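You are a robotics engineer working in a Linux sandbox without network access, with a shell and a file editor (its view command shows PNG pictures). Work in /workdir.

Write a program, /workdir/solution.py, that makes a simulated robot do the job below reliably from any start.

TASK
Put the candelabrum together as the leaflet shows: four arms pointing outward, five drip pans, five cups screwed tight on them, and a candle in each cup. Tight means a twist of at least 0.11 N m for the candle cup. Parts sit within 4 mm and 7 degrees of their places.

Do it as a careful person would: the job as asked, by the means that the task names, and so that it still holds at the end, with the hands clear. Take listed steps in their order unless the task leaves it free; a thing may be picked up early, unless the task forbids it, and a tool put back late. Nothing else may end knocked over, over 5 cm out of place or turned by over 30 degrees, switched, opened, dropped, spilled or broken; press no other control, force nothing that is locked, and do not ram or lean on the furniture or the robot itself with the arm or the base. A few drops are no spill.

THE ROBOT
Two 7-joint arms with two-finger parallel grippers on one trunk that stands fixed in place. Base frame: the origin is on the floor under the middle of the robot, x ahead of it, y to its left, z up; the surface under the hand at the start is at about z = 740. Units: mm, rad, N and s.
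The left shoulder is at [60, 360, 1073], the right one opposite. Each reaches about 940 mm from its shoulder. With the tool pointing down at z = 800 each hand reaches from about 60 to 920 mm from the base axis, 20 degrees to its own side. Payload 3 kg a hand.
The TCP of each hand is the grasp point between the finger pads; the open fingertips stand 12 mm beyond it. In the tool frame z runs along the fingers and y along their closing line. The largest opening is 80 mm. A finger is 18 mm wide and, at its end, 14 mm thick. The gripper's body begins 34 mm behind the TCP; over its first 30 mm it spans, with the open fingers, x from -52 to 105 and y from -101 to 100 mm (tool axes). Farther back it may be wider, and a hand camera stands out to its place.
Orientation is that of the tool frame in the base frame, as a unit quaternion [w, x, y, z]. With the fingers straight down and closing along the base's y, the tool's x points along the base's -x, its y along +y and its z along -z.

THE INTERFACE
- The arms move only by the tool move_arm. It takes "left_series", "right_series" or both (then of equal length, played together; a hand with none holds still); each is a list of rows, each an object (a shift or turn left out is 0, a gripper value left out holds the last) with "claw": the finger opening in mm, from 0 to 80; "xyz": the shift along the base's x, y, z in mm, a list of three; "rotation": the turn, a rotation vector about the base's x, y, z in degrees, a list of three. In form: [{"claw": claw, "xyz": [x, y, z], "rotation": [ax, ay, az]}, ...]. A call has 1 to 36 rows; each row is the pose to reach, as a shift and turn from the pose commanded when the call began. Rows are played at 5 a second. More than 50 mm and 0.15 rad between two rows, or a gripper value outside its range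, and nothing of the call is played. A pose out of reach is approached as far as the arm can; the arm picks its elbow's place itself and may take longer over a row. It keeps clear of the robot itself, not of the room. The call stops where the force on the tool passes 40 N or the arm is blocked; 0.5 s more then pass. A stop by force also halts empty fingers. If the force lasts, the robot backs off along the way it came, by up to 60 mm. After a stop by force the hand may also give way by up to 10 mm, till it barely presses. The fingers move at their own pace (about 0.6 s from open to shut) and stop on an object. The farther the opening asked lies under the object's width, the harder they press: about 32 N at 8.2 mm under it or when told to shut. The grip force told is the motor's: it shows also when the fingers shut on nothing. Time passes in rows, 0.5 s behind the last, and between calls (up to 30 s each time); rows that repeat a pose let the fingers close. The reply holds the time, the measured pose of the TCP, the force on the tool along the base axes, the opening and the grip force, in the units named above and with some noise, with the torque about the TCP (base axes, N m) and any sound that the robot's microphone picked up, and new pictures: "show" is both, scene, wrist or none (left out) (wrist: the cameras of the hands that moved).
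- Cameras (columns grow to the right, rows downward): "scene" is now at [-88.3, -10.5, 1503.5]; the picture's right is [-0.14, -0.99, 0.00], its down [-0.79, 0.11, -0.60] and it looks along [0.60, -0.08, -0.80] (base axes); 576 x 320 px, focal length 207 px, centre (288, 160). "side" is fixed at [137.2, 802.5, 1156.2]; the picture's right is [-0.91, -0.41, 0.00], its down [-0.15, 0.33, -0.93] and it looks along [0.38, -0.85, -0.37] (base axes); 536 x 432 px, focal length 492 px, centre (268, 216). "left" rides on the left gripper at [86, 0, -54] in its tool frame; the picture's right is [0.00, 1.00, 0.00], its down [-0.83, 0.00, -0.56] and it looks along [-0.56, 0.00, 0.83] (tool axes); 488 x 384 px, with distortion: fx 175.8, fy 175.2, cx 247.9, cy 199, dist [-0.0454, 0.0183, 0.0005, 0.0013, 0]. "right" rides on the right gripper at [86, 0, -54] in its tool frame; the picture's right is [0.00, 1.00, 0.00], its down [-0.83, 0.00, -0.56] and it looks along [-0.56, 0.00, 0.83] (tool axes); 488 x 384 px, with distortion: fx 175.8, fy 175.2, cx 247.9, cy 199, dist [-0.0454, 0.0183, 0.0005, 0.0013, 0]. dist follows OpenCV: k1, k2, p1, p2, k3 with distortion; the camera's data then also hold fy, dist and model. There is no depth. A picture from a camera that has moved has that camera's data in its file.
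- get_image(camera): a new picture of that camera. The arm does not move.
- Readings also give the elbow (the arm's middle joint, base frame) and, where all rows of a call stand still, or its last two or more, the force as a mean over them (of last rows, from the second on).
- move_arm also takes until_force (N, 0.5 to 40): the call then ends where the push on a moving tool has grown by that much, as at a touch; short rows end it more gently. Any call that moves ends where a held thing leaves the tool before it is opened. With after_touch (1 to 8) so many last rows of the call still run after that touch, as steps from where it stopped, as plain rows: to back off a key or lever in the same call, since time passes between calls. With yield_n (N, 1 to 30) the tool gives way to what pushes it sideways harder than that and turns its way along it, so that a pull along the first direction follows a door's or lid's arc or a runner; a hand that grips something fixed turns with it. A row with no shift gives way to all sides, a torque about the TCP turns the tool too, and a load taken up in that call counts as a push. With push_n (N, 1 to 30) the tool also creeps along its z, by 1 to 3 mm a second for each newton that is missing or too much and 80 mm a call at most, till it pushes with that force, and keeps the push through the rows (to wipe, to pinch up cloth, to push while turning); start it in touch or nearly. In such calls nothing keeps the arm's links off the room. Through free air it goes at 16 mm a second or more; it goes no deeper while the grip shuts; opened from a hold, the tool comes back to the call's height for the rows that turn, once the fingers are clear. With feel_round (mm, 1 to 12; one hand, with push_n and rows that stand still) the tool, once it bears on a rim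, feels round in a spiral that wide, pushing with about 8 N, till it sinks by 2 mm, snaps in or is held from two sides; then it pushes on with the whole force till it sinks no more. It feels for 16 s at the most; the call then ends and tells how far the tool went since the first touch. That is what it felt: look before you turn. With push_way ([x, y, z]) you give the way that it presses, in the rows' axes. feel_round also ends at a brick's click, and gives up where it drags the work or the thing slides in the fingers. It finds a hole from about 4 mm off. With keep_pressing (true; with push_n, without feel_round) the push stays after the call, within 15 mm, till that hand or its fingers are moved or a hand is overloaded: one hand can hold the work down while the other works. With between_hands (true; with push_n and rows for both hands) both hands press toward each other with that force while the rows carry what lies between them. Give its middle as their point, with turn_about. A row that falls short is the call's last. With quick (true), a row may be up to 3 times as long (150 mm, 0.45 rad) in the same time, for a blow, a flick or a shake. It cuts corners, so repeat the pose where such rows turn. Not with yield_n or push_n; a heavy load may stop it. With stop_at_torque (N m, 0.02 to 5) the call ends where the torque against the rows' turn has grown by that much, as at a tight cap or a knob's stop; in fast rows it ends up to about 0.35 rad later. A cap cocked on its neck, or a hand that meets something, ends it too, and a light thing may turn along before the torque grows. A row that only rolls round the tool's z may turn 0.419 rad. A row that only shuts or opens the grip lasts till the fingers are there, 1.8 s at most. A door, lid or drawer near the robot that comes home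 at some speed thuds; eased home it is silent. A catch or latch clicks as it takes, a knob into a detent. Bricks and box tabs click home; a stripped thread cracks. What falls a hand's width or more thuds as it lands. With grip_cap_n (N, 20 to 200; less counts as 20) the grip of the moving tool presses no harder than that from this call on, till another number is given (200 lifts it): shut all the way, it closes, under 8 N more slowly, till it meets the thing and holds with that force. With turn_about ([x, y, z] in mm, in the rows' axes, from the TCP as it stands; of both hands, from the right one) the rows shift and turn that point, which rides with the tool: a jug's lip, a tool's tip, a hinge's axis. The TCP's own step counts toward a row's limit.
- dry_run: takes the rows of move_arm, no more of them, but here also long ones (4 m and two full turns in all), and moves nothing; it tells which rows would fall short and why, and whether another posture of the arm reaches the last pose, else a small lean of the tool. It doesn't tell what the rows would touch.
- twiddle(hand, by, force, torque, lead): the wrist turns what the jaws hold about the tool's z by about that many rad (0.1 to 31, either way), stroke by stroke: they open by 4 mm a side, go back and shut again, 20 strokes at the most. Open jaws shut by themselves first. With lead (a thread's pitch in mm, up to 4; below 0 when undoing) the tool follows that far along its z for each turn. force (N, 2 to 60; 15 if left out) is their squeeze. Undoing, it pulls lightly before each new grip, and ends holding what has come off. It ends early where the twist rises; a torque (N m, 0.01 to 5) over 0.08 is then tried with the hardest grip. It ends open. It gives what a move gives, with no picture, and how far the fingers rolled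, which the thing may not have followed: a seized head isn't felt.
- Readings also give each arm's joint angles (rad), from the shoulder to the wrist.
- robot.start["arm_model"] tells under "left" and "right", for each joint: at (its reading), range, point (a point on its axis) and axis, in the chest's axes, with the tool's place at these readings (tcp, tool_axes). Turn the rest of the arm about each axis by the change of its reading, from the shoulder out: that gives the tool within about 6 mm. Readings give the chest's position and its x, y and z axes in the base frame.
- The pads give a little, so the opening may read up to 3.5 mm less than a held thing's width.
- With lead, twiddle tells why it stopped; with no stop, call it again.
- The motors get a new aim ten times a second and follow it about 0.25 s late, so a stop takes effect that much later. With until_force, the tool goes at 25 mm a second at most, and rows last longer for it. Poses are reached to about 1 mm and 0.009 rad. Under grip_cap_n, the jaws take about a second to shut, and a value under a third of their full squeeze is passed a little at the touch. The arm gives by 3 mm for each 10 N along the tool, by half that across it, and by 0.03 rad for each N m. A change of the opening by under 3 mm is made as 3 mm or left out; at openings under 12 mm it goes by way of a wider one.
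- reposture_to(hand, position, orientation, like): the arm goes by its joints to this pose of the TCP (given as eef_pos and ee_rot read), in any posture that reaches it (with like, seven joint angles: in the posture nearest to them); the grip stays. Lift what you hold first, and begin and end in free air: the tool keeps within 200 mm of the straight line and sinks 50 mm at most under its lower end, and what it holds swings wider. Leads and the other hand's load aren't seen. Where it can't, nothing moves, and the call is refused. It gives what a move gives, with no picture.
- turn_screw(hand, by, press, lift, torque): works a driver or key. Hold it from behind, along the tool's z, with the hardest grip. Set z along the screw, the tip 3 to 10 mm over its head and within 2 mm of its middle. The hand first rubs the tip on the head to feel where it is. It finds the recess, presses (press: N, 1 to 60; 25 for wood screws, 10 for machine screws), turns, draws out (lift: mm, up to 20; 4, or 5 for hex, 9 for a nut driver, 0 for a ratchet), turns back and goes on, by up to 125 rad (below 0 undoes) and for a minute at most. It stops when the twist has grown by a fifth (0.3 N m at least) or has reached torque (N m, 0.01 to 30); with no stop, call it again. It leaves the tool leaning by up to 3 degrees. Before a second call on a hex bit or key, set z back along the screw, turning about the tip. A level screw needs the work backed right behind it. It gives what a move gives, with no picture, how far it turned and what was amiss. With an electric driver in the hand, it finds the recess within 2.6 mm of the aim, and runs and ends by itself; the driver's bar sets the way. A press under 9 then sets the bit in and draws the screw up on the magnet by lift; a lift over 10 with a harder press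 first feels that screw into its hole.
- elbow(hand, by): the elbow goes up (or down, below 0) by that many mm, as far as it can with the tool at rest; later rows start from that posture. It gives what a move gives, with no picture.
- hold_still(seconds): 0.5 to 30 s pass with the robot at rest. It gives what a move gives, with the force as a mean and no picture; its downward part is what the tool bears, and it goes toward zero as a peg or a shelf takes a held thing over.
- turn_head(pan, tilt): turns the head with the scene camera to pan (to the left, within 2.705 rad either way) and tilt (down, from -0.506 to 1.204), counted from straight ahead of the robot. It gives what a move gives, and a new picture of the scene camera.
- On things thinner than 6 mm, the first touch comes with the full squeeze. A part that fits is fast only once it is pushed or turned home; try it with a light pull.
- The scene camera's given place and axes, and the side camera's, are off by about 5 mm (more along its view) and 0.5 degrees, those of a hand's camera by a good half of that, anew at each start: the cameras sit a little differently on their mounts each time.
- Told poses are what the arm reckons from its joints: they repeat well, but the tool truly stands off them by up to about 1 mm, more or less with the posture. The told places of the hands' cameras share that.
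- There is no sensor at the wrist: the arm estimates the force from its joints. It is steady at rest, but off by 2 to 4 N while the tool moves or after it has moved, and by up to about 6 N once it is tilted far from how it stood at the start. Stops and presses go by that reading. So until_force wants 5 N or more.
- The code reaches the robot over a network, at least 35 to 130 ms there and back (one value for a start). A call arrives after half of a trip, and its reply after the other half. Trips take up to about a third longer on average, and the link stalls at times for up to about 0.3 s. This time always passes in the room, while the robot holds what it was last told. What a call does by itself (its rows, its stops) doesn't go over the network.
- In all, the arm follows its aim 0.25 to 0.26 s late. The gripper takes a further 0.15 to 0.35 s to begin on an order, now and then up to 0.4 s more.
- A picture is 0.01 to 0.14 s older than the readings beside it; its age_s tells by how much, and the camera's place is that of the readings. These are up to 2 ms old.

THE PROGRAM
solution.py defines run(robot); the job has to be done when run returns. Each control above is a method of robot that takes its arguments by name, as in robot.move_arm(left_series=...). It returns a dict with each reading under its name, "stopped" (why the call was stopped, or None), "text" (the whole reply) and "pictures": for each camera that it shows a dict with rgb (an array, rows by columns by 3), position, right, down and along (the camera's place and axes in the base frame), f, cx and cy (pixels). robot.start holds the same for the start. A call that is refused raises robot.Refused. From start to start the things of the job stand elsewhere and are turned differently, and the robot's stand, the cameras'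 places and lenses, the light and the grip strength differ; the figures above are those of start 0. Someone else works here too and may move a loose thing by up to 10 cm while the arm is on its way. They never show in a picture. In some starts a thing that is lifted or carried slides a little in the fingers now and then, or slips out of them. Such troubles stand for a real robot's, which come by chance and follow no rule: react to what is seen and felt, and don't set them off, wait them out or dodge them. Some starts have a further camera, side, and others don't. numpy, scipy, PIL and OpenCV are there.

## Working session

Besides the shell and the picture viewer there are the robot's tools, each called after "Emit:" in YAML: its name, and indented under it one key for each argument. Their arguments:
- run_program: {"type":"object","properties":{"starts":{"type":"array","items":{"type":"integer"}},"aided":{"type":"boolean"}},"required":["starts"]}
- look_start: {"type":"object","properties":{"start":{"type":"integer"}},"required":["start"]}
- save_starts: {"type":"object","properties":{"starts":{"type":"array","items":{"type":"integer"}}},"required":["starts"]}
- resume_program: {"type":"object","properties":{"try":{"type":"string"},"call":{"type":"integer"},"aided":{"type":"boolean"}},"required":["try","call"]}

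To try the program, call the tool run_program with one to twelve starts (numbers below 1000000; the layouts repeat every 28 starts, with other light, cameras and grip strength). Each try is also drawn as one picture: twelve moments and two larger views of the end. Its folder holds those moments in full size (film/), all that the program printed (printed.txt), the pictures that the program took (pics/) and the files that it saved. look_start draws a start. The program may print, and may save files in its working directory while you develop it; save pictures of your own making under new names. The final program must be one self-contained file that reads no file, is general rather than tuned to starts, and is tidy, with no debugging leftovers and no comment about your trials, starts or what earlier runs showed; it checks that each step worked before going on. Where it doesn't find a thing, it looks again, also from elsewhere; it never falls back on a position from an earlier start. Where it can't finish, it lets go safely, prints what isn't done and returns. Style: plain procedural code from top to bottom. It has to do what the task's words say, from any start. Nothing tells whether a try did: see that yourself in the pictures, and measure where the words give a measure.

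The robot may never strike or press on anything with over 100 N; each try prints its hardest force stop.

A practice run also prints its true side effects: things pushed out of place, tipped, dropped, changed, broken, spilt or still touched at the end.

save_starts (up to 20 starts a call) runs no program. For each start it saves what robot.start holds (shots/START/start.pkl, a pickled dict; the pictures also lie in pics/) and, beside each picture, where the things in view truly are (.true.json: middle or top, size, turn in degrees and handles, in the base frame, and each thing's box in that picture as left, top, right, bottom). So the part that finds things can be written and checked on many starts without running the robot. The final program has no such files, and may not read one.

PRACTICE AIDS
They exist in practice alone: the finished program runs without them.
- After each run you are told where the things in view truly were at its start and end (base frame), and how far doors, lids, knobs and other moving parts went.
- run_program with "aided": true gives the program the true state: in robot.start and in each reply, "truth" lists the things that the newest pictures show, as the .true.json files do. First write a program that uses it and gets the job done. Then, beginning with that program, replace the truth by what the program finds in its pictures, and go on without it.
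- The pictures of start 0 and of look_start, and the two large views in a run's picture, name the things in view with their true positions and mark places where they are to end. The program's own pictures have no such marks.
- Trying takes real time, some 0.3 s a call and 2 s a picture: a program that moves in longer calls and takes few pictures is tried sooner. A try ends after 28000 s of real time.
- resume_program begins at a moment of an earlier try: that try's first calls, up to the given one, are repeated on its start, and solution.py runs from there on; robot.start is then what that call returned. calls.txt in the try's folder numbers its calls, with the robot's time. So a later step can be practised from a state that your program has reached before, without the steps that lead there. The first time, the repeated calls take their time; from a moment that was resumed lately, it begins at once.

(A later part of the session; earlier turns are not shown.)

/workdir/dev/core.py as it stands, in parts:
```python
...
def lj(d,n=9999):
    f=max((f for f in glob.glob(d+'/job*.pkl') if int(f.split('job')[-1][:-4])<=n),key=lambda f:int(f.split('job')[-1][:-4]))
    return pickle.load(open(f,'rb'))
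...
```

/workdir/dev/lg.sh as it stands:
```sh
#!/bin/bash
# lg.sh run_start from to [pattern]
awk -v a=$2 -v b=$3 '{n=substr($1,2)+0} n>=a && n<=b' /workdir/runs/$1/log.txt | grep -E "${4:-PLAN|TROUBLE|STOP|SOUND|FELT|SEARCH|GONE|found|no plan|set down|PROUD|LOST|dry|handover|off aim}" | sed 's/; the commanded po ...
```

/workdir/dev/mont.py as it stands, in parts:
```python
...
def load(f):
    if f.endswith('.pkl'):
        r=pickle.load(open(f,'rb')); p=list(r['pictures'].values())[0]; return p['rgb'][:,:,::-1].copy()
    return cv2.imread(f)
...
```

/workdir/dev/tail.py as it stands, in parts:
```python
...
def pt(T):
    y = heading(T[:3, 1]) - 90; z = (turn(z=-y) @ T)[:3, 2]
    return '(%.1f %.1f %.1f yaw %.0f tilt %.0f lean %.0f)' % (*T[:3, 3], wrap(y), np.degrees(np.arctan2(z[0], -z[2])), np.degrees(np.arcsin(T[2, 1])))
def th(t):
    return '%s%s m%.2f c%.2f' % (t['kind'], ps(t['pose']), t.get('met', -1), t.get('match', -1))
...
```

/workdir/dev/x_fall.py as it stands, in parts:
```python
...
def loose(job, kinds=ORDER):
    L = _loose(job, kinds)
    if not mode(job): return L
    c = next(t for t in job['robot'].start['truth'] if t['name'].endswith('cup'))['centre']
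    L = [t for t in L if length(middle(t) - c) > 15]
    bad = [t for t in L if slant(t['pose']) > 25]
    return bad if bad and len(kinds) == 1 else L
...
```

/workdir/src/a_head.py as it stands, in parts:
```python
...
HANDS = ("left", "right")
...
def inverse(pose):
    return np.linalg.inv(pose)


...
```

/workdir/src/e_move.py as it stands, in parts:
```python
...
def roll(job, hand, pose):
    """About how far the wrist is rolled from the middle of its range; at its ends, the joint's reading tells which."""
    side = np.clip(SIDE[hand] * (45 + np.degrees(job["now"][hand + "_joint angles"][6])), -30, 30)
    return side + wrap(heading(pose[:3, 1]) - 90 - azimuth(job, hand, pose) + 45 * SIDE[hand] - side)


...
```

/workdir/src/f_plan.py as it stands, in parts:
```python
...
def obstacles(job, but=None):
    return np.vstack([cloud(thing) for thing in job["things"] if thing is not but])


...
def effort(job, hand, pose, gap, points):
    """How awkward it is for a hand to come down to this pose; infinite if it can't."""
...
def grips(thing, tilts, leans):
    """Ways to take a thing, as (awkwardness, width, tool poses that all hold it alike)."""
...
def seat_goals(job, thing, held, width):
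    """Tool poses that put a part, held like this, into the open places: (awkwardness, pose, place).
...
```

```bash
cd /workdir && W=200 dev/lg.sh 017_start8 350 400 | cut -c1-170 | head; cat > dev/t1.py <<'E'
from core import *
job=lj('../runs/017_start8',152); 
job['now']={'left_joint angles':[0]*7,'right_joint angles':[0]*7}
for t in job['things']: print(th(t),t.get('place'))
thing=loose(job,['arm'])[0]; points=obstacles(job,thing)
for (cost,width,poses),hand in product(grips(thing,(-24,-12,0,12,18),[0]),HANDS):
    if width!=14: continue
    g=poses[0]; held=inverse(g)@thing['pose']
    G=seat_goals(job,thing,held,width)
    print(hand,pt(g),'%.1f'%effort(job,hand,g,26,points),[(pt(p),round(effort(job,hand,p,26,points),1),round(roll(job,hand,p))) for c,p,pl in G])
E
cd dev && python3 t1.py
```

```text
[350 672] no plan arm(479.1 -140.5 739.9 yaw -150.0 sl 2.0) m0.69 c0.92 seat_goals
[352 672] PLAN arm(479.1 -140.5 739.9 yaw -150.0 sl 2.0) m0.69 c0.92 left (401.5 -184.2 772.9 yaw -60 tilt 12 lean 0) -> None (396.8 -164.1 775.9 yaw -90 tilt 12 lean -2)
[359 689] set down (687.5 49.9 775.3 yaw -120 tilt 11 lean -2) 1.369068882103863
[366 704] no plan arm(765.1 4.6 740.3 yaw 149.9 sl 2.2) m0.47 c0.92 seat_goals
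[368 704] PLAN arm(765.1 4.6 740.3 yaw 149.9 sl 2.2) m0.47 c0.92 left (687.4 48.1 773.2 yaw 60 tilt 12 lean 0) -> None (738.5 63.5 775.9 yaw -30 tilt 11 lean 2) cost 7.2
[376 722] set down (701.0 62.8 775.5 yaw 30 tilt 11 lean 2) 1.440965066141794
[387 740] PLAN arm(745.9 -15.2 740.6 yaw 119.6 sl 2.4) m0.49 c0.94 right (742.9 -10.8 777.5 yaw 120 tilt -30 lean 0) -> 3 (611.5 -168.3 839.0 yaw -45 tilt -28 lean 1) cos
foot(593.9 -150.7 740.0 yaw 45.1 sl 0.0) m0.57 c0.96 None
leaflet(832.6 -146.5 740.0 yaw 1.4 sl 0.0) m0.64 c0.69 None
cup(652.9 -314.3 739.9 yaw 0.0 sl 0.0) m0.72 c0.95 None
cup(738.2 -256.8 740.0 yaw 0.0 sl 0.0) m0.75 c0.87 None
pan(745.6 -117.0 739.9 yaw 0.0 sl 0.0) m0.51 c0.85 None
candle(738.3 -494.5 745.0 yaw 0.0 sl 0.0) m0.73 c0.88 None
cup(450.7 -540.5 740.1 yaw 0.0 sl 0.0) m0.75 c0.84 None
candle(636.4 -468.1 745.0 yaw 0.0 sl 0.0) m0.74 c0.84 None
candle(585.3 -454.7 745.0 yaw 0.0 sl 0.0) m0.74 c0.84 None
candle(534.2 -441.2 745.2 yaw 0.0 sl 0.0) m0.76 c0.79 None
candle(687.6 -481.5 745.0 yaw 0.0 sl 0.0) m0.75 c0.79 None
pan(584.7 197.3 740.1 yaw 0.0 sl 0.0) m0.56 c0.92 None
pan(421.4 254.8 739.7 yaw 0.0 sl 0.0) m0.58 c0.81 None
pan(433.2 -60.2 740.5 yaw 0.0 sl 0.0) m0.67 c0.71 None
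pan(538.4 304.7 740.0 yaw 0.0 sl 0.0) m0.53 c0.81 None
cup(434.8 -315.3 740.4 yaw 30.0 sl 0.3) m0.69 c0.98 None
cup(689.4 225.0 740.1 yaw -30.3 sl 0.4) m0.65 c0.94 None
arm(578.7 -164.4 802.0 yaw -134.4 sl 1.1) m0.58 c0.97 2
arm(579.2 -136.6 802.0 yaw 134.8 sl 1.1) m0.45 c0.96 1
arm(607.9 -135.4 802.0 yaw 44.1 sl 1.1) m0.41 c0.96 0
arm(479.8 -139.0 740.1 yaw -149.8 sl 2.0) m0.68 c0.92 None
left (475.5 -141.2 777.2 yaw -150 tilt -24 lean 0) inf [('(611.3 -168.0 839.2 yaw -45 tilt -22 lean -0)', inf, 44)]
right (475.5 -141.2 777.2 yaw -150 tilt -24 lean 0) inf [('(611.3 -168.0 839.2 yaw -45 tilt -22 lean -0)', np.float64(3.1), -109)]
left (476.2 -140.8 777.4 yaw -150 tilt -12 lean 0) inf [('(610.7 -167.4 839.4 yaw -45 tilt -10 lean -0)', np.float64(7.9), 44)]
right (476.2 -140.8 777.4 yaw -150 tilt -12 lean 0) inf [('(610.7 -167.4 839.4 yaw -45 tilt -10 lean -0)', np.float64(3.6), -109)]
left (476.9 -140.4 777.5 yaw -150 tilt 0 lean 0) inf [('(610.1 -166.8 839.5 yaw -45 tilt 2 lean -0)', inf, 44)]
right (476.9 -140.4 777.5 yaw -150 tilt 0 lean 0) inf [('(610.1 -166.8 839.5 yaw -45 tilt 2 lean -0)', inf, -109)]
left (477.6 -140.0 777.4 yaw -150 tilt 12 lean 0) inf [('(609.5 -166.3 839.4 yaw -45 tilt 14 lean -0)', inf, 44)]
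right (477.6 -140.0 777.4 yaw -150 tilt 12 lean 0) inf [('(609.5 -166.3 839.4 yaw -45 tilt 14 lean -0)', inf, -109)]
left (478.0 -139.8 777.3 yaw -150 tilt 18 lean 0) inf [('(609.2 -166.0 839.3 yaw -45 tilt 20 lean -0)', inf, 44)]
right (478.0 -139.8 777.3 yaw -150 tilt 18 lean 0) inf [('(609.2 -166.0 839.3 yaw -45 tilt 20 lean -0)', inf, -109)]
left (478.3 -139.6 777.2 yaw 30 tilt -24 lean 0) inf [('(609.0 -165.7 839.1 yaw 135 tilt -26 lean 0)', inf, -136)]
right (478.3 -139.6 777.2 yaw 30 tilt -24 lean 0) inf [('(609.0 -165.7 839.1 yaw 135 tilt -26 lean 0)', inf, 71)]
left (477.6 -140.0 777.4 yaw 30 tilt -12 lean 0) inf [('(609.5 -166.3 839.4 yaw 135 tilt -14 lean 0)', inf, -136)]
right (477.6 -140.0 777.4 yaw 30 tilt -12 lean 0) inf [('(609.5 -166.3 839.4 yaw 135 tilt -14 lean 0)', inf, 71)]
left (476.9 -140.4 777.5 yaw 30 tilt 0 lean 0) inf [('(610.1 -166.8 839.5 yaw 135 tilt -2 lean 0)', inf, -136)]
right (476.9 -140.4 777.5 yaw 30 tilt 0 lean 0) inf [('(610.1 -166.8 839.5 yaw 135 tilt -2 lean 0)', inf, 71)]
left (476.2 -140.8 777.4 yaw 30 tilt 12 lean 0) inf [('(610.7 -167.4 839.4 yaw 135 tilt 10 lean 0)', np.float64(9.2), -136)]
right (476.2 -140.8 777.4 yaw 30 tilt 12 lean 0) inf [('(610.7 -167.4 839.4 yaw 135 tilt 10 lean 0)', np.float64(3.3), 71)]
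left (475.9 -141.0 777.3 yaw 30 tilt 18 lean 0) inf [('(611.0 -167.7 839.3 yaw 135 tilt 16 lean 0)', inf, -136)]
right (475.9 -141.0 777.3 yaw 30 tilt 18 lean 0) inf [('(611.0 -167.7 839.3 yaw 135 tilt 16 lean 0)', np.float64(2.9), 71)]
```

```bash
cd /workdir && W=150 dev/lg.sh 017_start2 20 260 'PLAN arm|TROUBLE|found arm|refresh arm|SEARCH|held arm|STOP' | head -48; echo; W=150 dev/lg.sh 017_start1 20 200 'PLAN arm|TROUBLE|found arm|SEARCH|STOP' | head -24
```

```text
[24 74] found arm(544.3 -63.8 740.1 yaw -95.8 sl 2.0) m0.51 c0.87
[24 74] found arm(743.7 209.6 740.3 yaw 12.0 sl 2.0) m0.54 c0.81
[24 74] found arm(508.4 237.1 740.5 yaw -80.3 sl 3.5) m0.50 c0.80
[26 104] SEARCH {'arm': 1} []
[35 131] found arm(602.2 194.6 740.2 yaw -113.6 sl 2.0) m0.31 c0.51
[55 172] PLAN arm(743.7 209.6 740.3 yaw 12.0 sl 2.0) m0.54 c0.81 left (747.6 210.4 777.6 yaw -168 tilt 12 lean 0) -> 1 (628.1 -83.4 839.4 yaw -45 tilt
[58 182] refresh arm(745.2 209.2 740.4 yaw 11.8 sl 2.0) m0.49 c0.96 by [ 1.5 -0.4 0.12] ERR [-0.1 -0.2 0.8]
[63 189] held arm gap 13.7 met 0.69 by [-0.37 0.01 -0.65] [ 0.22 -0.3 -0.53] ERR [0.6 0.6 1. ]
[65 199] held arm gap 13.7 met 0.59 by [ 0.11 -0.41 0.02] [ 0.37 -0.03 0.23] ERR [0.1 0.1 0.5]
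[74 213] PLAN arm(508.4 237.1 740.5 yaw -80.3 sl 3.5) m0.50 c0.80 right (508.4 236.2 778.0 yaw 100 tilt 12 lean 0) -> 2 (628.2 -117.0 839.4 yaw 45 til
[76 220] refresh arm(508.1 238.1 740.8 yaw -79.7 sl 3.5) m0.46 c0.84 by [-0.31 1.08 0.36] ERR [-0. 0.3 0.6]
[81 227] held arm gap 13.7 met 0.64 by [-0.09 0.61 -0.28] [-0.49 -0.55 0.14] ERR [ 0. -0. 1.1]
[82 233] held arm gap 13.7 met 0.62 by [-2.6 -0.53 0.67] [ 0.27 -4.56 -0.02] ERR [ 0. -0.2 0.4]
[94 247] PLAN arm(602.2 194.6 740.2 yaw -113.6 sl 2.0) m0.31 c0.51 right (600.4 190.5 777.4 yaw 66 tilt 18 lean 0) -> 3 (662.7 -116.6 839.3 yaw 135 ti
[96 252] refresh arm(596.0 195.1 740.6 yaw -109.4 sl 2.0) m0.28 c0.39 by [-6.15 0.55 0.43] GONE ERR [ 0.5 -3. -7. ]
[96 252] TROUBLE the arm isn't where it was
[100 269] SEARCH {'arm': 1} [array([583.07, 152.33, 761.13])]
[105 290] found arm(590.9 192.9 740.1 yaw -108.1 sl 2.0) m0.32 c0.47
[109 300] PLAN arm(590.9 192.9 740.1 yaw -108.1 sl 2.0) m0.32 c0.47 right (589.5 188.7 777.3 yaw 72 tilt 18 lean 0) -> 3 (662.2 -116.9 839.3 yaw 135 t
[111 308] refresh arm(595.4 195.6 739.9 yaw -109.0 sl 2.0) m0.29 c0.39 by [ 4.55 2.67 -0.11] GONE ERR [ 0.2 -2.7 -7.7]
[111 308] TROUBLE the arm isn't where it was
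[115 325] SEARCH {'arm': 1} [array([575.63, 148.93, 761.01])]
[120 346] found arm(595.0 192.1 740.1 yaw -110.5 sl 2.0) m0.31 c0.58
[125 361] PLAN arm(595.0 192.1 740.1 yaw -110.5 sl 2.0) m0.31 c0.58 right (593.4 188.0 777.3 yaw 69 tilt 18 lean 0) -> 3 (662.1 -116.8 839.3 yaw 135 t
[127 369] refresh arm(594.8 195.6 739.8 yaw -108.2 sl 2.0) m0.29 c0.37 by [-0.23 3.44 -0.21] GONE ERR [ 0.2 -2.9 -7.8]
[127 369] TROUBLE the arm isn't where it was
[135 405] SEARCH {'arm': 1} [array([578.02, 148.88, 761. ])]
[138 417] found arm(560.7 111.9 739.8 yaw 67.8 sl 2.0) m0.34 c0.67
[142 427] PLAN arm(560.7 111.9 739.8 yaw 67.8 sl 2.0) m0.34 c0.67 left (562.2 115.6 777.1 yaw -112 tilt 12 lean 0) -> 0 (661.8 -83.5 839.4 yaw -135 ti
[144 435] refresh arm(566.7 106.3 739.9 yaw 68.6 sl 2.0) m0.27 c0.49 by [ 5.95 -5.65 0.05] ERR [ 3.8 -4.2 -7.7]
[146 439] TROUBLE the hand met something on its way down to the arm
[156 473] PLAN arm(566.7 106.3 739.9 yaw 68.6 sl 2.0) m0.27 c0.49 left (568.2 110.0 777.2 yaw -111 tilt 12 lean 0) -> 0 (661.6 -83.3 839.4 yaw -135 ti
[158 480] refresh arm(566.3 107.8 740.0 yaw 68.0 sl 2.0) m0.30 c0.51 by [-0.44 1.59 0.1 ] ERR [ 3.8 -2.8 -7.7]
[160 483] TROUBLE the hand met something on its way down to the arm
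[170 516] PLAN arm(544.3 -63.8 740.1 yaw -95.8 sl 2.0) m0.51 c0.87 right (533.7 -152.2 772.6 yaw 174 tilt -24 lean 0) -> None (476.1 -122.7 775.7 yaw 
[173 528] refresh arm(544.9 -63.2 740.3 yaw -95.6 sl 2.0) m0.47 c0.90 by [0.54 0.6 0.23] ERR [0.3 0.2 0.7]
[178 535] held arm gap 20.9 met 0.58 by [-0.14 -0.31 -0.4 ] [ 0.23 0.24 -0.37] ERR [0.4 0.5 0.5]
[186 555] refresh arm(519.0 -359.4 740.0 yaw 119.3 sl 2.3) m0.49 c0.92 by [-1.21 -1.26 2.12] ERR [ 0.5 -0.4 0.3]
[188 555] PLAN arm(519.0 -359.4 740.0 yaw 119.3 sl 2.3) m0.49 c0.92 right (517.3 -355.3 777.2 yaw -61 tilt 18 lean 0) -> 3 (662.2 -117.0 839.3 yaw 135
[190 562] refresh arm(519.1 -359.3 740.4 yaw 119.5 sl 2.3) m0.49 c0.96 by [0.06 0.09 0.42] ERR [ 0.4 -0.4 0.7]
[195 570] held arm gap 13.7 met 0.67 by [-0.37 0.53 -0.44] [-0.93 -0.31 0.24] ERR [0.1 0.3 0.3]
[197 584] held arm gap 13.7 met 0.65 by [ 0.12 0.05 -0.06] [0.02 0.09 0.01] ERR [-0.1 0.7 0.9]
[206 599] PLAN arm(566.3 107.8 740.0 yaw 68.0 sl 2.0) m0.30 c0.51 left (567.8 111.6 777.3 yaw -112 tilt 12 lean 0) -> 0 (661.5 -82.7 839.4 yaw -135 ti
[208 606] refresh arm(566.7 107.9 739.8 yaw 68.3 sl 2.0) m0.30 c0.51 by [ 0.43 0.04 -0.15] ERR [ 4. -2.6 -7.8]
[210 609] TROUBLE the hand met something on its way down to the arm
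[219 638] PLAN arm(566.7 107.9 739.8 yaw 68.3 sl 2.0) m0.30 c0.51 left (568.2 111.6 777.1 yaw -112 tilt 12 lean 0) -> 0 (661.9 -83.2 839.4 yaw -135 ti
[221 645] refresh arm(566.7 107.7 739.6 yaw 68.2 sl 2.0) m0.31 c0.51 by [-0.04 -0.18 -0.21] ERR [ 4. -2.9 -8. ]
[223 648] TROUBLE the hand met something on its way down to the arm

[24 74] found arm(387.9 -246.1 740.0 yaw -44.5 sl 2.0) m0.54 c0.88
[24 74] found arm(393.3 124.7 740.3 yaw 20.9 sl 2.0) m0.55 c0.84
[24 74] found arm(525.0 -327.7 739.9 yaw 16.7 sl 2.0) m0.46 c0.90
[24 74] found arm(801.0 -136.6 740.2 yaw 141.0 sl 2.0) m0.45 c0.89
[34 121] STOP move_arm stopped in row 4 (right hand): the held thing left the tool
[34 121] TROUBLE the part isn't in the fingers
[39 140] SEARCH {'cup': 1} [array([ 488.3, -165.7, 789.9])]
[78 217] PLAN arm(393.3 124.7 740.3 yaw 20.9 sl 2.0) m0.55 c0.84 left (397.4 126.3 777.5 yaw -159 tilt 18 lean 0) -> 1 (578.4 -133.1 839.3 yaw -45 til
[85 234] STOP move_arm stopped in row 3 (left hand): the held thing left the tool
[85 234] TROUBLE the part isn't in the fingers
[93 265] SEARCH {'arm': 1} [array([396.2, 125.7, 840. ])]
[96 278] found arm(373.7 98.3 743.6 yaw 51.7 sl 75.1) m0.44 c0.82
[102 290] PLAN arm(373.7 98.3 743.6 yaw 51.7 sl 75.1) m0.44 c0.82 right (453.6 147.3 756.2 yaw 142 tilt 18 lean 0) -> None (397.6 256.4 774.4 yaw -150
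[106 302] TROUBLE the hand met something on its way down to the arm
[113 320] PLAN arm(371.6 101.1 744.3 yaw 50.5 sl 81.1) m0.52 c0.90 right (453.1 147.8 756.2 yaw 141 tilt 18 lean 0) -> None (396.8 256.0 774.4 yaw -15
[117 331] TROUBLE the hand met something on its way down to the arm
[126 350] PLAN arm(801.0 -136.6 740.2 yaw 141.0 sl 2.0) m0.45 c0.89 right (797.3 -133.6 777.2 yaw 141 tilt -24 lean 0) -> 1 (578.0 -132.8 839.2 yaw 13
[144 389] PLAN arm(387.2 -245.5 740.7 yaw -44.2 sl 2.0) m0.63 c0.93 right (390.3 -248.6 778.0 yaw 136 tilt 18 lean 0) -> 2 (577.9 -166.7 839.3 yaw 45 
[166 430] PLAN arm(525.0 -327.7 739.9 yaw 16.7 sl 2.0) m0.46 c0.90 right (610.6 -302.9 772.7 yaw 107 tilt 12 lean 0) -> None (723.3 -3.5 775.9 yaw 30 
[182 460] PLAN arm(680.6 74.3 741.3 yaw -59.4 sl 2.7) m0.69 c0.95 right (682.6 70.0 778.5 yaw 121 tilt 18 lean 0) -> 3 (612.6 -166.5 839.4 yaw 135 til
[198 489] PLAN arm(371.4 100.7 744.2 yaw 50.8 sl 81.2) m0.51 c0.92 right (452.8 147.7 756.2 yaw 141 tilt 18 lean 0) -> None (396.6 255.9 774.5 yaw -15
```

```bash
cd /workdir && W=160 dev/lg.sh 017_start22 24 400 'PLAN|TROUBLE|STOP|off aim|repost' | head -14; cat dev/jt.py; python3 dev/jt.py runs/017_start22 34 46 all | cut -c1-170
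```

```text
[28 105] PLAN arm(389.5 304.3 740.7 yaw 10.4 sl 2.0) m0.65 c0.77 left (393.8 305.1 777.9 yaw -170 tilt 18 lean 0) -> 1 (527.4 -133.2 839.3 yaw -45 tilt 16 lean 
[39 136] TROUBLE TUMBLED arm
[41 139] off aim left [ -7.8 -195.6 -142. ] [ 24.41 -7.01 -28.96] (400.0 500.0 1060.0 yaw -180.0 sl 180.0)
[41 139] TROUBLE the left hand fell short of its aim
[42 140] off aim left [ 0.2 1.3 -37.2] [ 0.12 -0. -0.1 ] (392.2 304.4 958.0 yaw 150.4 sl 154.9)
[43 140] off aim left [ -7.7 -186. -135.4] [ 23.1 -7.12 -28. ] (400.0 500.0 1060.0 yaw -180.0 sl 180.0)
[43 140] TROUBLE the left hand fell short of its aim
[44 141] off aim left [ -0.3 1.2 -37.3] [-0. -0.46 -0.08] (392.3 314.0 964.6 yaw 151.3 sl 156.1)
[45 142] off aim left [ -8.3 -180.3 -130.3] [ 22.72 -7.46 -27.5 ] (400.0 500.0 1060.0 yaw 180.0 sl 180.0)
[45 142] TROUBLE the left hand fell short of its aim
[46 143] off aim left [ 0.6 1. -37.7] [-0.01 -0.02 0.11] (391.7 319.7 969.7 yaw 151.7 sl 156.3)
[47 144] off aim left [ -8.5 -175.1 -125.9] [ 22.24 -7.69 -26.9 ] (400.0 500.0 1060.0 yaw 180.0 sl 180.0)
[47 144] TROUBLE the left hand fell short of its aim
[48 145] off aim left [ 0. 0.7 -37.9] [-0. -0.48 0.03] (391.5 324.9 974.1 yaw 152.3 sl 156.7)
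import sys,glob,pickle,numpy as np
np.set_printoptions(precision=2,suppress=True,linewidth=200)
d=sys.argv[1]; a,b=int(sys.argv[2]),int(sys.argv[3]); last={}
for f in sorted(glob.glob(d+'/v*.pkl'),key=lambda f:int(f.split('/v')[-1][:-4])):
    n=int(f.split('/v')[-1][:-4])
    if not a<=n<=b: continue
    r=pickle.load(open(f,'rb'))
    for h in ('left','right'):
        p=np.array(r[h+'_eef_pos']); q=np.array(r[h+'_joint angles'])
        parked=np.linalg.norm(p-[400,500 if h=='left' else -500,1060])<20
        if (parked or len(sys.argv)>4) and abs(q-last.get(h,9)).max()>0.1:
            print(n,h,p.round(),q,np.round(r[h+'_elbow'])); last[h]=q
36 left [394. 305. 839.] [-0.23  0.04  0.36  2.72  0.13  0.69 -2.95] [ 153.  352. 1386.]
36 right [ 400. -500. 1060.] [-0.84 -0.6   0.42  2.63  0.26  1.08 -0.61] [   7. -251. 1376.]
```

```bash
cd /workdir && W=170 dev/lg.sh 017_start21 556 760 'PLAN|TROUBLE|STOP|handover|found|held|mounted cup|set down' | head -64
```

```text
[559 1531] mounted cup 1 (468.3 -122.3 836.3 yaw 134.7 sl 1.1) met 0.77 shown 0.97 col 0.99 by [-0.19 0.11 0.04] 
[559 1531] mounted cup 0 (610.9 -125.2 834.3 yaw 44.7 sl 1.1) met 0.27 shown 1.00 col 0.05 by [-12. -2.43 -1.97] 
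[564 1554] found cup(674.4 -0.0 773.6 yaw 0.0 sl 180.0) m0.69 c0.84
[568 1562] PLAN cup(674.4 -0.0 773.6 yaw 0.0 sl 180.0) m0.69 c0.84 right (674.4 -0.0 755.6 yaw 30 tilt 0 lean 0) -> None (674.4 -0.0 805.6 yaw 30 tilt 0 lean 0) cost 1.7
[575 1580] STOP move_arm stopped in row 3 (right hand): the held thing left the tool
[575 1580] TROUBLE the part isn't in the fingers
[580 1599] mounted cup 1 (468.0 -122.3 836.3 yaw 134.8 sl 1.1) met 0.76 shown 0.97 col 0.99 by [-0.19 0.03 -0.03] 
[580 1599] mounted cup 0 (619.7 -116.9 837.3 yaw 44.8 sl 1.1) met 0.22 shown 0.98 col 0.06 by [-3.27 5.89 1. ] 
[586 1626] found cup(641.5 68.5 752.1 yaw 131.3 sl 84.8) m0.60 c0.86
[591 1637] PLAN cup(641.5 68.5 752.1 yaw 131.3 sl 84.8) m0.60 c0.86 left (625.8 83.9 758.1 yaw -46 tilt 0 lean 6) -> 0 (625.0 -119.4 858.7 yaw 59 tilt -85 lean 1) cost 12
[598 1653] held cup gap 28.2 met 0.77 by [ 0.25 0.21 -0.7 ] [-0.25 -0.89 -0.07] 
[600 1666] held cup gap 28.2 met 0.77 by [ 0.09 -0.21 0.24] [-0.15 -0. -0.21] 
[606 1674] mounted cup 0 (623.0 -122.4 840.7 yaw 44.8 sl 1.1) met 0.80 shown 0.99 col 1.00 by [0.94 0.64 4.37] 
[608 1684] mounted cup 0 (622.6 -122.9 840.2 yaw 44.8 sl 1.1) met 0.83 shown 1.00 col 1.00 by [-0.42 -0.47 3.93] 
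[613 1766] STOP twiddle the twist at the wrist rose to the torque asked for
[615 1787] STOP twiddle the twist at the wrist rose to the torque asked for
[617 1791] mounted cup 0 (622.6 -123.4 837.5 yaw 44.8 sl 1.1) met 0.85 shown 0.97 col 1.00 by [-0.02 -0.48 1.18] 
[620 1806] mounted cup 0 (623.5 -122.9 837.0 yaw 45.0 sl 1.1) met 0.75 shown 0.97 col 0.95 by [0.1 0.37 0.67] 
[620 1806] mounted cup 1 (467.8 -122.4 836.6 yaw 134.9 sl 1.1) met 0.75 shown 0.97 col 0.99 by [-0.22 0.07 0.28] 
[623 1806] PLAN candle(379.0 -577.8 744.8 yaw 0.0 sl 0.0) m0.60 c0.93 right (379.7 -577.4 816.7 yaw 30 tilt -12 lean 0) -> 0 (623.9 -121.9 922.2 yaw 75 tilt -12 lean 0) c
[630 1825] held candle gap 18.6 met 0.56 by [-0.24 0.99 5.27] [-0.57 1.11 -0.05] ERR [ 0.1 -0.7 14.6]
[633 1838] TROUBLE TUMBLED candle
[637 1852] mounted cup 0 (623.6 -123.2 836.5 yaw 44.8 sl 1.1) met 0.73 shown 0.97 col 0.97 by [0.1 0.33 0.2 ] 
[637 1852] mounted cup 1 (467.8 -122.4 836.2 yaw 134.7 sl 1.1) met 0.76 shown 0.97 col 0.99 by [-0.19 0.03 -0.08] 
[642 1876] found candle(656.5 7.9 749.5 yaw 64.0 sl 89.9) m0.75 c0.89
[647 1887] PLAN candle(656.5 7.9 749.5 yaw 64.0 sl 89.9) m0.75 c0.89 right (721.5 -12.2 754.0 yaw -17 tilt 0 lean 0) -> 0 (626.2 -126.6 918.3 yaw 124 tilt 90 lean 0) cost
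[654 1902] held candle gap 18.9 met 0.77 by [-0.42 -0.27 0.27] [ 0.12 -0.29 0.26] ERR [-0.2 -0.4 0.3]
[656 1918] held candle gap 18.6 met 0.62 by [0.03 0.6 1.49] [-0.17 -1.51 0.16] ERR [ 0.5 0.1 -0.6]
[656 1918] mounted cup 0 (623.6 -123.2 836.3 yaw 44.8 sl 1.1) met 0.00 shown 0.00 col 0.00 by [0. 0. 0.] 
[656 1918] TROUBLE the place for the candle isn't where it was
[657 1920] set down (675.0 0.0 756.0 yaw 0 tilt 0 lean 0) inf
[668 1955] mounted cup 0 (623.4 -123.0 836.8 yaw 44.9 sl 1.1) met 0.73 shown 0.97 col 0.96 by [0.14 0.33 0.5 ] 
[668 1955] mounted cup 1 (467.9 -122.4 836.5 yaw 134.9 sl 1.1) met 0.76 shown 0.95 col 0.99 by [-0.22 0.08 0.19] 
[673 1965] PLAN candle(607.9 0.4 749.6 yaw -74.0 sl 89.5) m0.89 c0.97 left (677.0 0.2 755.6 yaw -0 tilt -12 lean 0) -> 0 (620.4 -118.5 919.5 yaw -53 tilt 77 lean 0) cost 
[680 1979] held candle gap 18.9 met 0.75 by [-0.05 -0.9 0.64] [ 0.1 -0.43 -0.44] ERR [-0.2 -0.1 0.2]
[682 1988] TROUBLE the left hand fell short of its aim
[683 1990] set down (675.0 0.0 769.6 yaw 0 tilt 0 lean 0) inf
[695 2027] mounted cup 0 (623.5 -123.1 836.6 yaw 44.9 sl 1.1) met 0.73 shown 0.97 col 0.98 by [0.13 0.31 0.34] 
[695 2027] mounted cup 1 (467.9 -122.4 836.3 yaw 134.9 sl 1.1) met 0.79 shown 0.97 col 0.99 by [-0.19 0.07 0.02] 
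[697 2027] PLAN candle(607.1 -0.1 746.3 yaw -54.3 sl 88.2) m0.86 c0.93 right (676.6 -0.1 755.6 yaw -180 tilt 12 lean 0) -> 1 (464.5 -115.9 920.0 yaw 117 tilt -76 lean -0)
[704 2042] held candle gap 18.9 met 0.87 by [ 1.04 0.16 -1.87] [-0.05 0.15 -0.19] ERR [ 0.9 -0.2 0.7]
[706 2052] held candle gap 18.9 met 0.84 by [ 0.75 -0.08 4.16] [0.01 3.16 0.03] ERR [-0.3 0.9 0. ]
[706 2052] mounted cup 1 (467.9 -122.4 836.3 yaw 134.9 sl 1.1) met 0.00 shown 0.00 col 0.00 by [0. 0. 0.] 
[706 2052] TROUBLE the place for the candle isn't where it was
[707 2054] set down (670.0 2.5 808.9 yaw 154 tilt -75 lean -0) 2.042383103225199
[718 2088] mounted cup 0 (623.5 -123.0 836.8 yaw 44.9 sl 1.1) met 0.75 shown 0.97 col 0.99 by [0.05 0.4 0.45] 
[718 2088] mounted cup 1 (467.9 -122.6 836.5 yaw 134.7 sl 1.1) met 0.78 shown 0.95 col 0.99 by [-0.24 0.05 0.15] 
[720 2088] PLAN candle(431.8 -586.4 745.0 yaw 0.0 sl 0.0) m0.88 c0.84 right (431.8 -586.4 817.0 yaw 30 tilt 0 lean 0) -> 1 (467.7 -122.4 922.3 yaw 105 tilt 0 lean 0) cost
[727 2106] held candle gap 19.8 met 0.87 by [-0.67 0.2 0.33] [-0.19 -0.45 0.01] ERR [-0.5 -0.4 0.8]
[728 2113] held candle gap 19.8 met 0.85 by [ 0.05 0.18 -0.32] [-0.06 0.07 -0.01] ERR [-0. -0.4 0.7]
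[728 2113] mounted cup 1 (467.7 -123.1 836.5 yaw 134.7 sl 1.1) met 0.78 shown 1.00 col 1.00 by [-0.21 -0.48 0.23] 
[737 2123] PLAN candle(482.7 -596.4 745.8 yaw -0.0 sl 0.5) m0.82 c0.94 right (483.1 -596.0 817.8 yaw 0 tilt 0 lean 0) -> 0 (623.7 -122.9 922.3 yaw 65 tilt 0 lean 0) cost 
[744 2137] held candle gap 19.8 met 0.73 by [-0.51 -0.18 -0.15] [ 0.04 -0.3 0.03] ERR [ 0.5 -0.8 0.3]
[746 2148] TROUBLE the right hand fell short of its aim
[747 2150] set down (539.9 165.0 811.8 yaw 60 tilt -0 lean 0) 1.6467849843228932
[757 2178] mounted cup 0 (623.3 -122.7 836.6 yaw 44.8 sl 1.1) met 0.75 shown 0.95 col 0.95 by [0.05 0.42 0.29] 
[757 2178] mounted cup 1 (467.7 -122.2 836.3 yaw 134.7 sl 1.1) met 0.71 shown 0.52 col 0.96 by [-0.18 0.35 -0.03] 
```

```bash
cd /workdir && python3 dev/jt.py runs/017_start21 700 760 all | grep right | cut -c1-170; W=170 dev/lg.sh 017_start21 744 748 'off aim'; python3 dev/jt.py runs/017_start21 455 475 all | cut -c1-170;  W=170 dev/lg.sh 017_start21 455 470 'off aim|PLAN'; python3 -c "
import pickle;s=pickle.load(open('shots/0/start.pkl','rb'));print(s['arm_model']['left'])"
```

```text
704 right [675.   1. 817.] [ 0.37  0.95  0.2   1.25 -0.07  1.14 -2.6 ] [ 338. -235. 1189.]
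706 right [453. -94. 968.] [ 1.32  0.37 -0.34  2.14 -0.95  1.59 -0.61] [ 134. -187. 1340.]
714 right [670.   2. 860.] [ 1.09  0.84 -0.43  1.72 -1.48  0.92 -0.65] [ 221. -123. 1229.]
716 right [ 515. -148.  940.] [ 0.88  0.07 -0.44  2.37  0.04  0.71  1.46] [ 148. -309. 1383.]
717 right [ 521. -255.  940.] [ 0.69 -0.02 -0.46  2.47 -0.01  0.7  -0.92] [ 136. -345. 1390.]
718 right [ 606. -196.  940.] [ 0.63  0.25 -0.34  2.12  0.12  0.79 -3.01] [ 200. -293. 1360.]
721 right [ 467. -647.  892.] [ 0.3   0.25 -0.89  2.39  0.34  0.62 -1.38] [ 201. -384. 1367.]
722 right [ 431. -586.  867.] [ 0.41  0.12 -0.93  2.61  0.22  0.47 -1.22] [ 166. -385. 1381.]
727 right [ 431. -587.  880.] [ 0.48  0.06 -1.01  2.62  0.11  0.5  -1.15] [ 149. -393. 1386.]
728 right [461. -98. 970.] [ 1.08 -0.07 -0.5   2.43 -0.05  0.77 -1.21] [ 118. -335. 1393.]
738 right [ 483. -666.  892.] [ 0.28  0.34 -0.89  2.3   0.42  0.67 -0.93] [ 225. -379. 1354.]
739 right [ 483. -597.  868.] [ 0.4   0.28 -0.86  2.44  0.41  0.56 -0.8 ] [ 214. -364. 1361.]
754 right [540. 164. 862.] [ 0.9   0.75 -0.09  1.51  0.09  0.89 -0.27] [ 237. -149. 1249.]
755 right [ 513. -150.  940.] [ 0.87  0.06 -0.44  2.38  0.03  0.71  1.4 ] [ 146. -312. 1384.]
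756 right [ 518. -254.  940.] [ 0.7  -0.03 -0.47  2.48 -0.01  0.68 -0.87] [ 133. -347. 1391.]
757 right [ 605. -197.  940.] [ 0.54  0.24 -0.25  2.13  0.08  0.79 -2.96] [ 201. -300. 1361.]
[746 2148] off aim right [-10.4 -10.7 68.14] [ 0.11 -0.17 -0.07] (540.0 165.0 814.7 yaw -149.2 sl 150.0)
455 left [ 400.  500. 1060.] [-0.12 -0.57 -0.26  2.64 -0.16  1.06 -0.26] [ -45.  369. 1382.]
455 right [ 512. -150.  940.] [ 0.34  0.05  0.1   2.38 -0.    0.71  1.43] [ 150. -320. 1385.]
456 right [ 518. -254.  940.] [ 0.21 -0.02  0.02  2.48 -0.    0.69 -0.87] [ 133. -343. 1391.]
457 right [ 605. -196.  940.] [ 0.13  0.23  0.16  2.13 -0.06  0.78 -2.87] [ 209. -327. 1362.]
460 right [ 693. -289.  841.] [ 0.21  0.58 -0.1   1.88  0.08  0.69 -1.77] [ 298. -318. 1292.]
461 right [ 624. -307.  816.] [ 0.19  0.48 -0.1   2.15  0.08  0.52 -1.79] [ 275. -326. 1316.]
475 right [675.   1. 816.] [ 0.71  0.85 -0.23  1.49  0.23  0.83  0.14] [ 291. -184. 1222.]
[459 1204] PLAN cup(624.9 -307.5 740.0 yaw 0.0 sl 0.0) m0.79 c0.89 right (624.9 -307.5 766.0 yaw 105 tilt 0 lean 0) -> 0 (622.3 -122.4 862.3 yaw 50 tilt 0 lean -0) cost 2
[467 1226] off aim right [-28.5 -25.8 73.65] [ 0.12 -0.06 -0.39] (675.0 0.0 814.9 yaw -97.1 sl 125.0)
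{'at': [0.27698, -0.20089, 0.1014, 2.26474, 0.02304, 1.07687, 0.36565], 'range': [[-2.86234, 2.86234], [-1.72788, 1.72788], [-2.86234, 2.86234], [0.10472, 3.03687], [-2.86234, 2.86234], [-0.57596, 3.12414], [-3.64774, 2.07694]], 'point': [[60.0, 360.0, 0.0], [60.0, 360.0, 0.0], [-0.6, 377.2, 309.6], [74.4, 347.2, 326.0], [426.0, 210.6, 216.5], [426.0, 210.6, 216.5], [508.2, 179.1, 109.5]], 'axis': [[0.0, 0.0, -1.0], [0.2735, 0.9619, 0.0], [0.1919, -0.0545, -0.9799], [0.3675, 0.9298, 0.0202], [-0.8222, 0.3147, 0.4742], [0.3574, 0.9339, -0.0001], [0.0002, 0.0, 1.0]], 'slides': [False, False, False, False, False, False, False], 'tcp': [508.2, 179.1, 9.5], 'tool_axes': [[-1.0, -0.0001, 0.0002], [-0.0001, 1.0, 0.0], [-0.0002, 0.0, -1.0]]}
```

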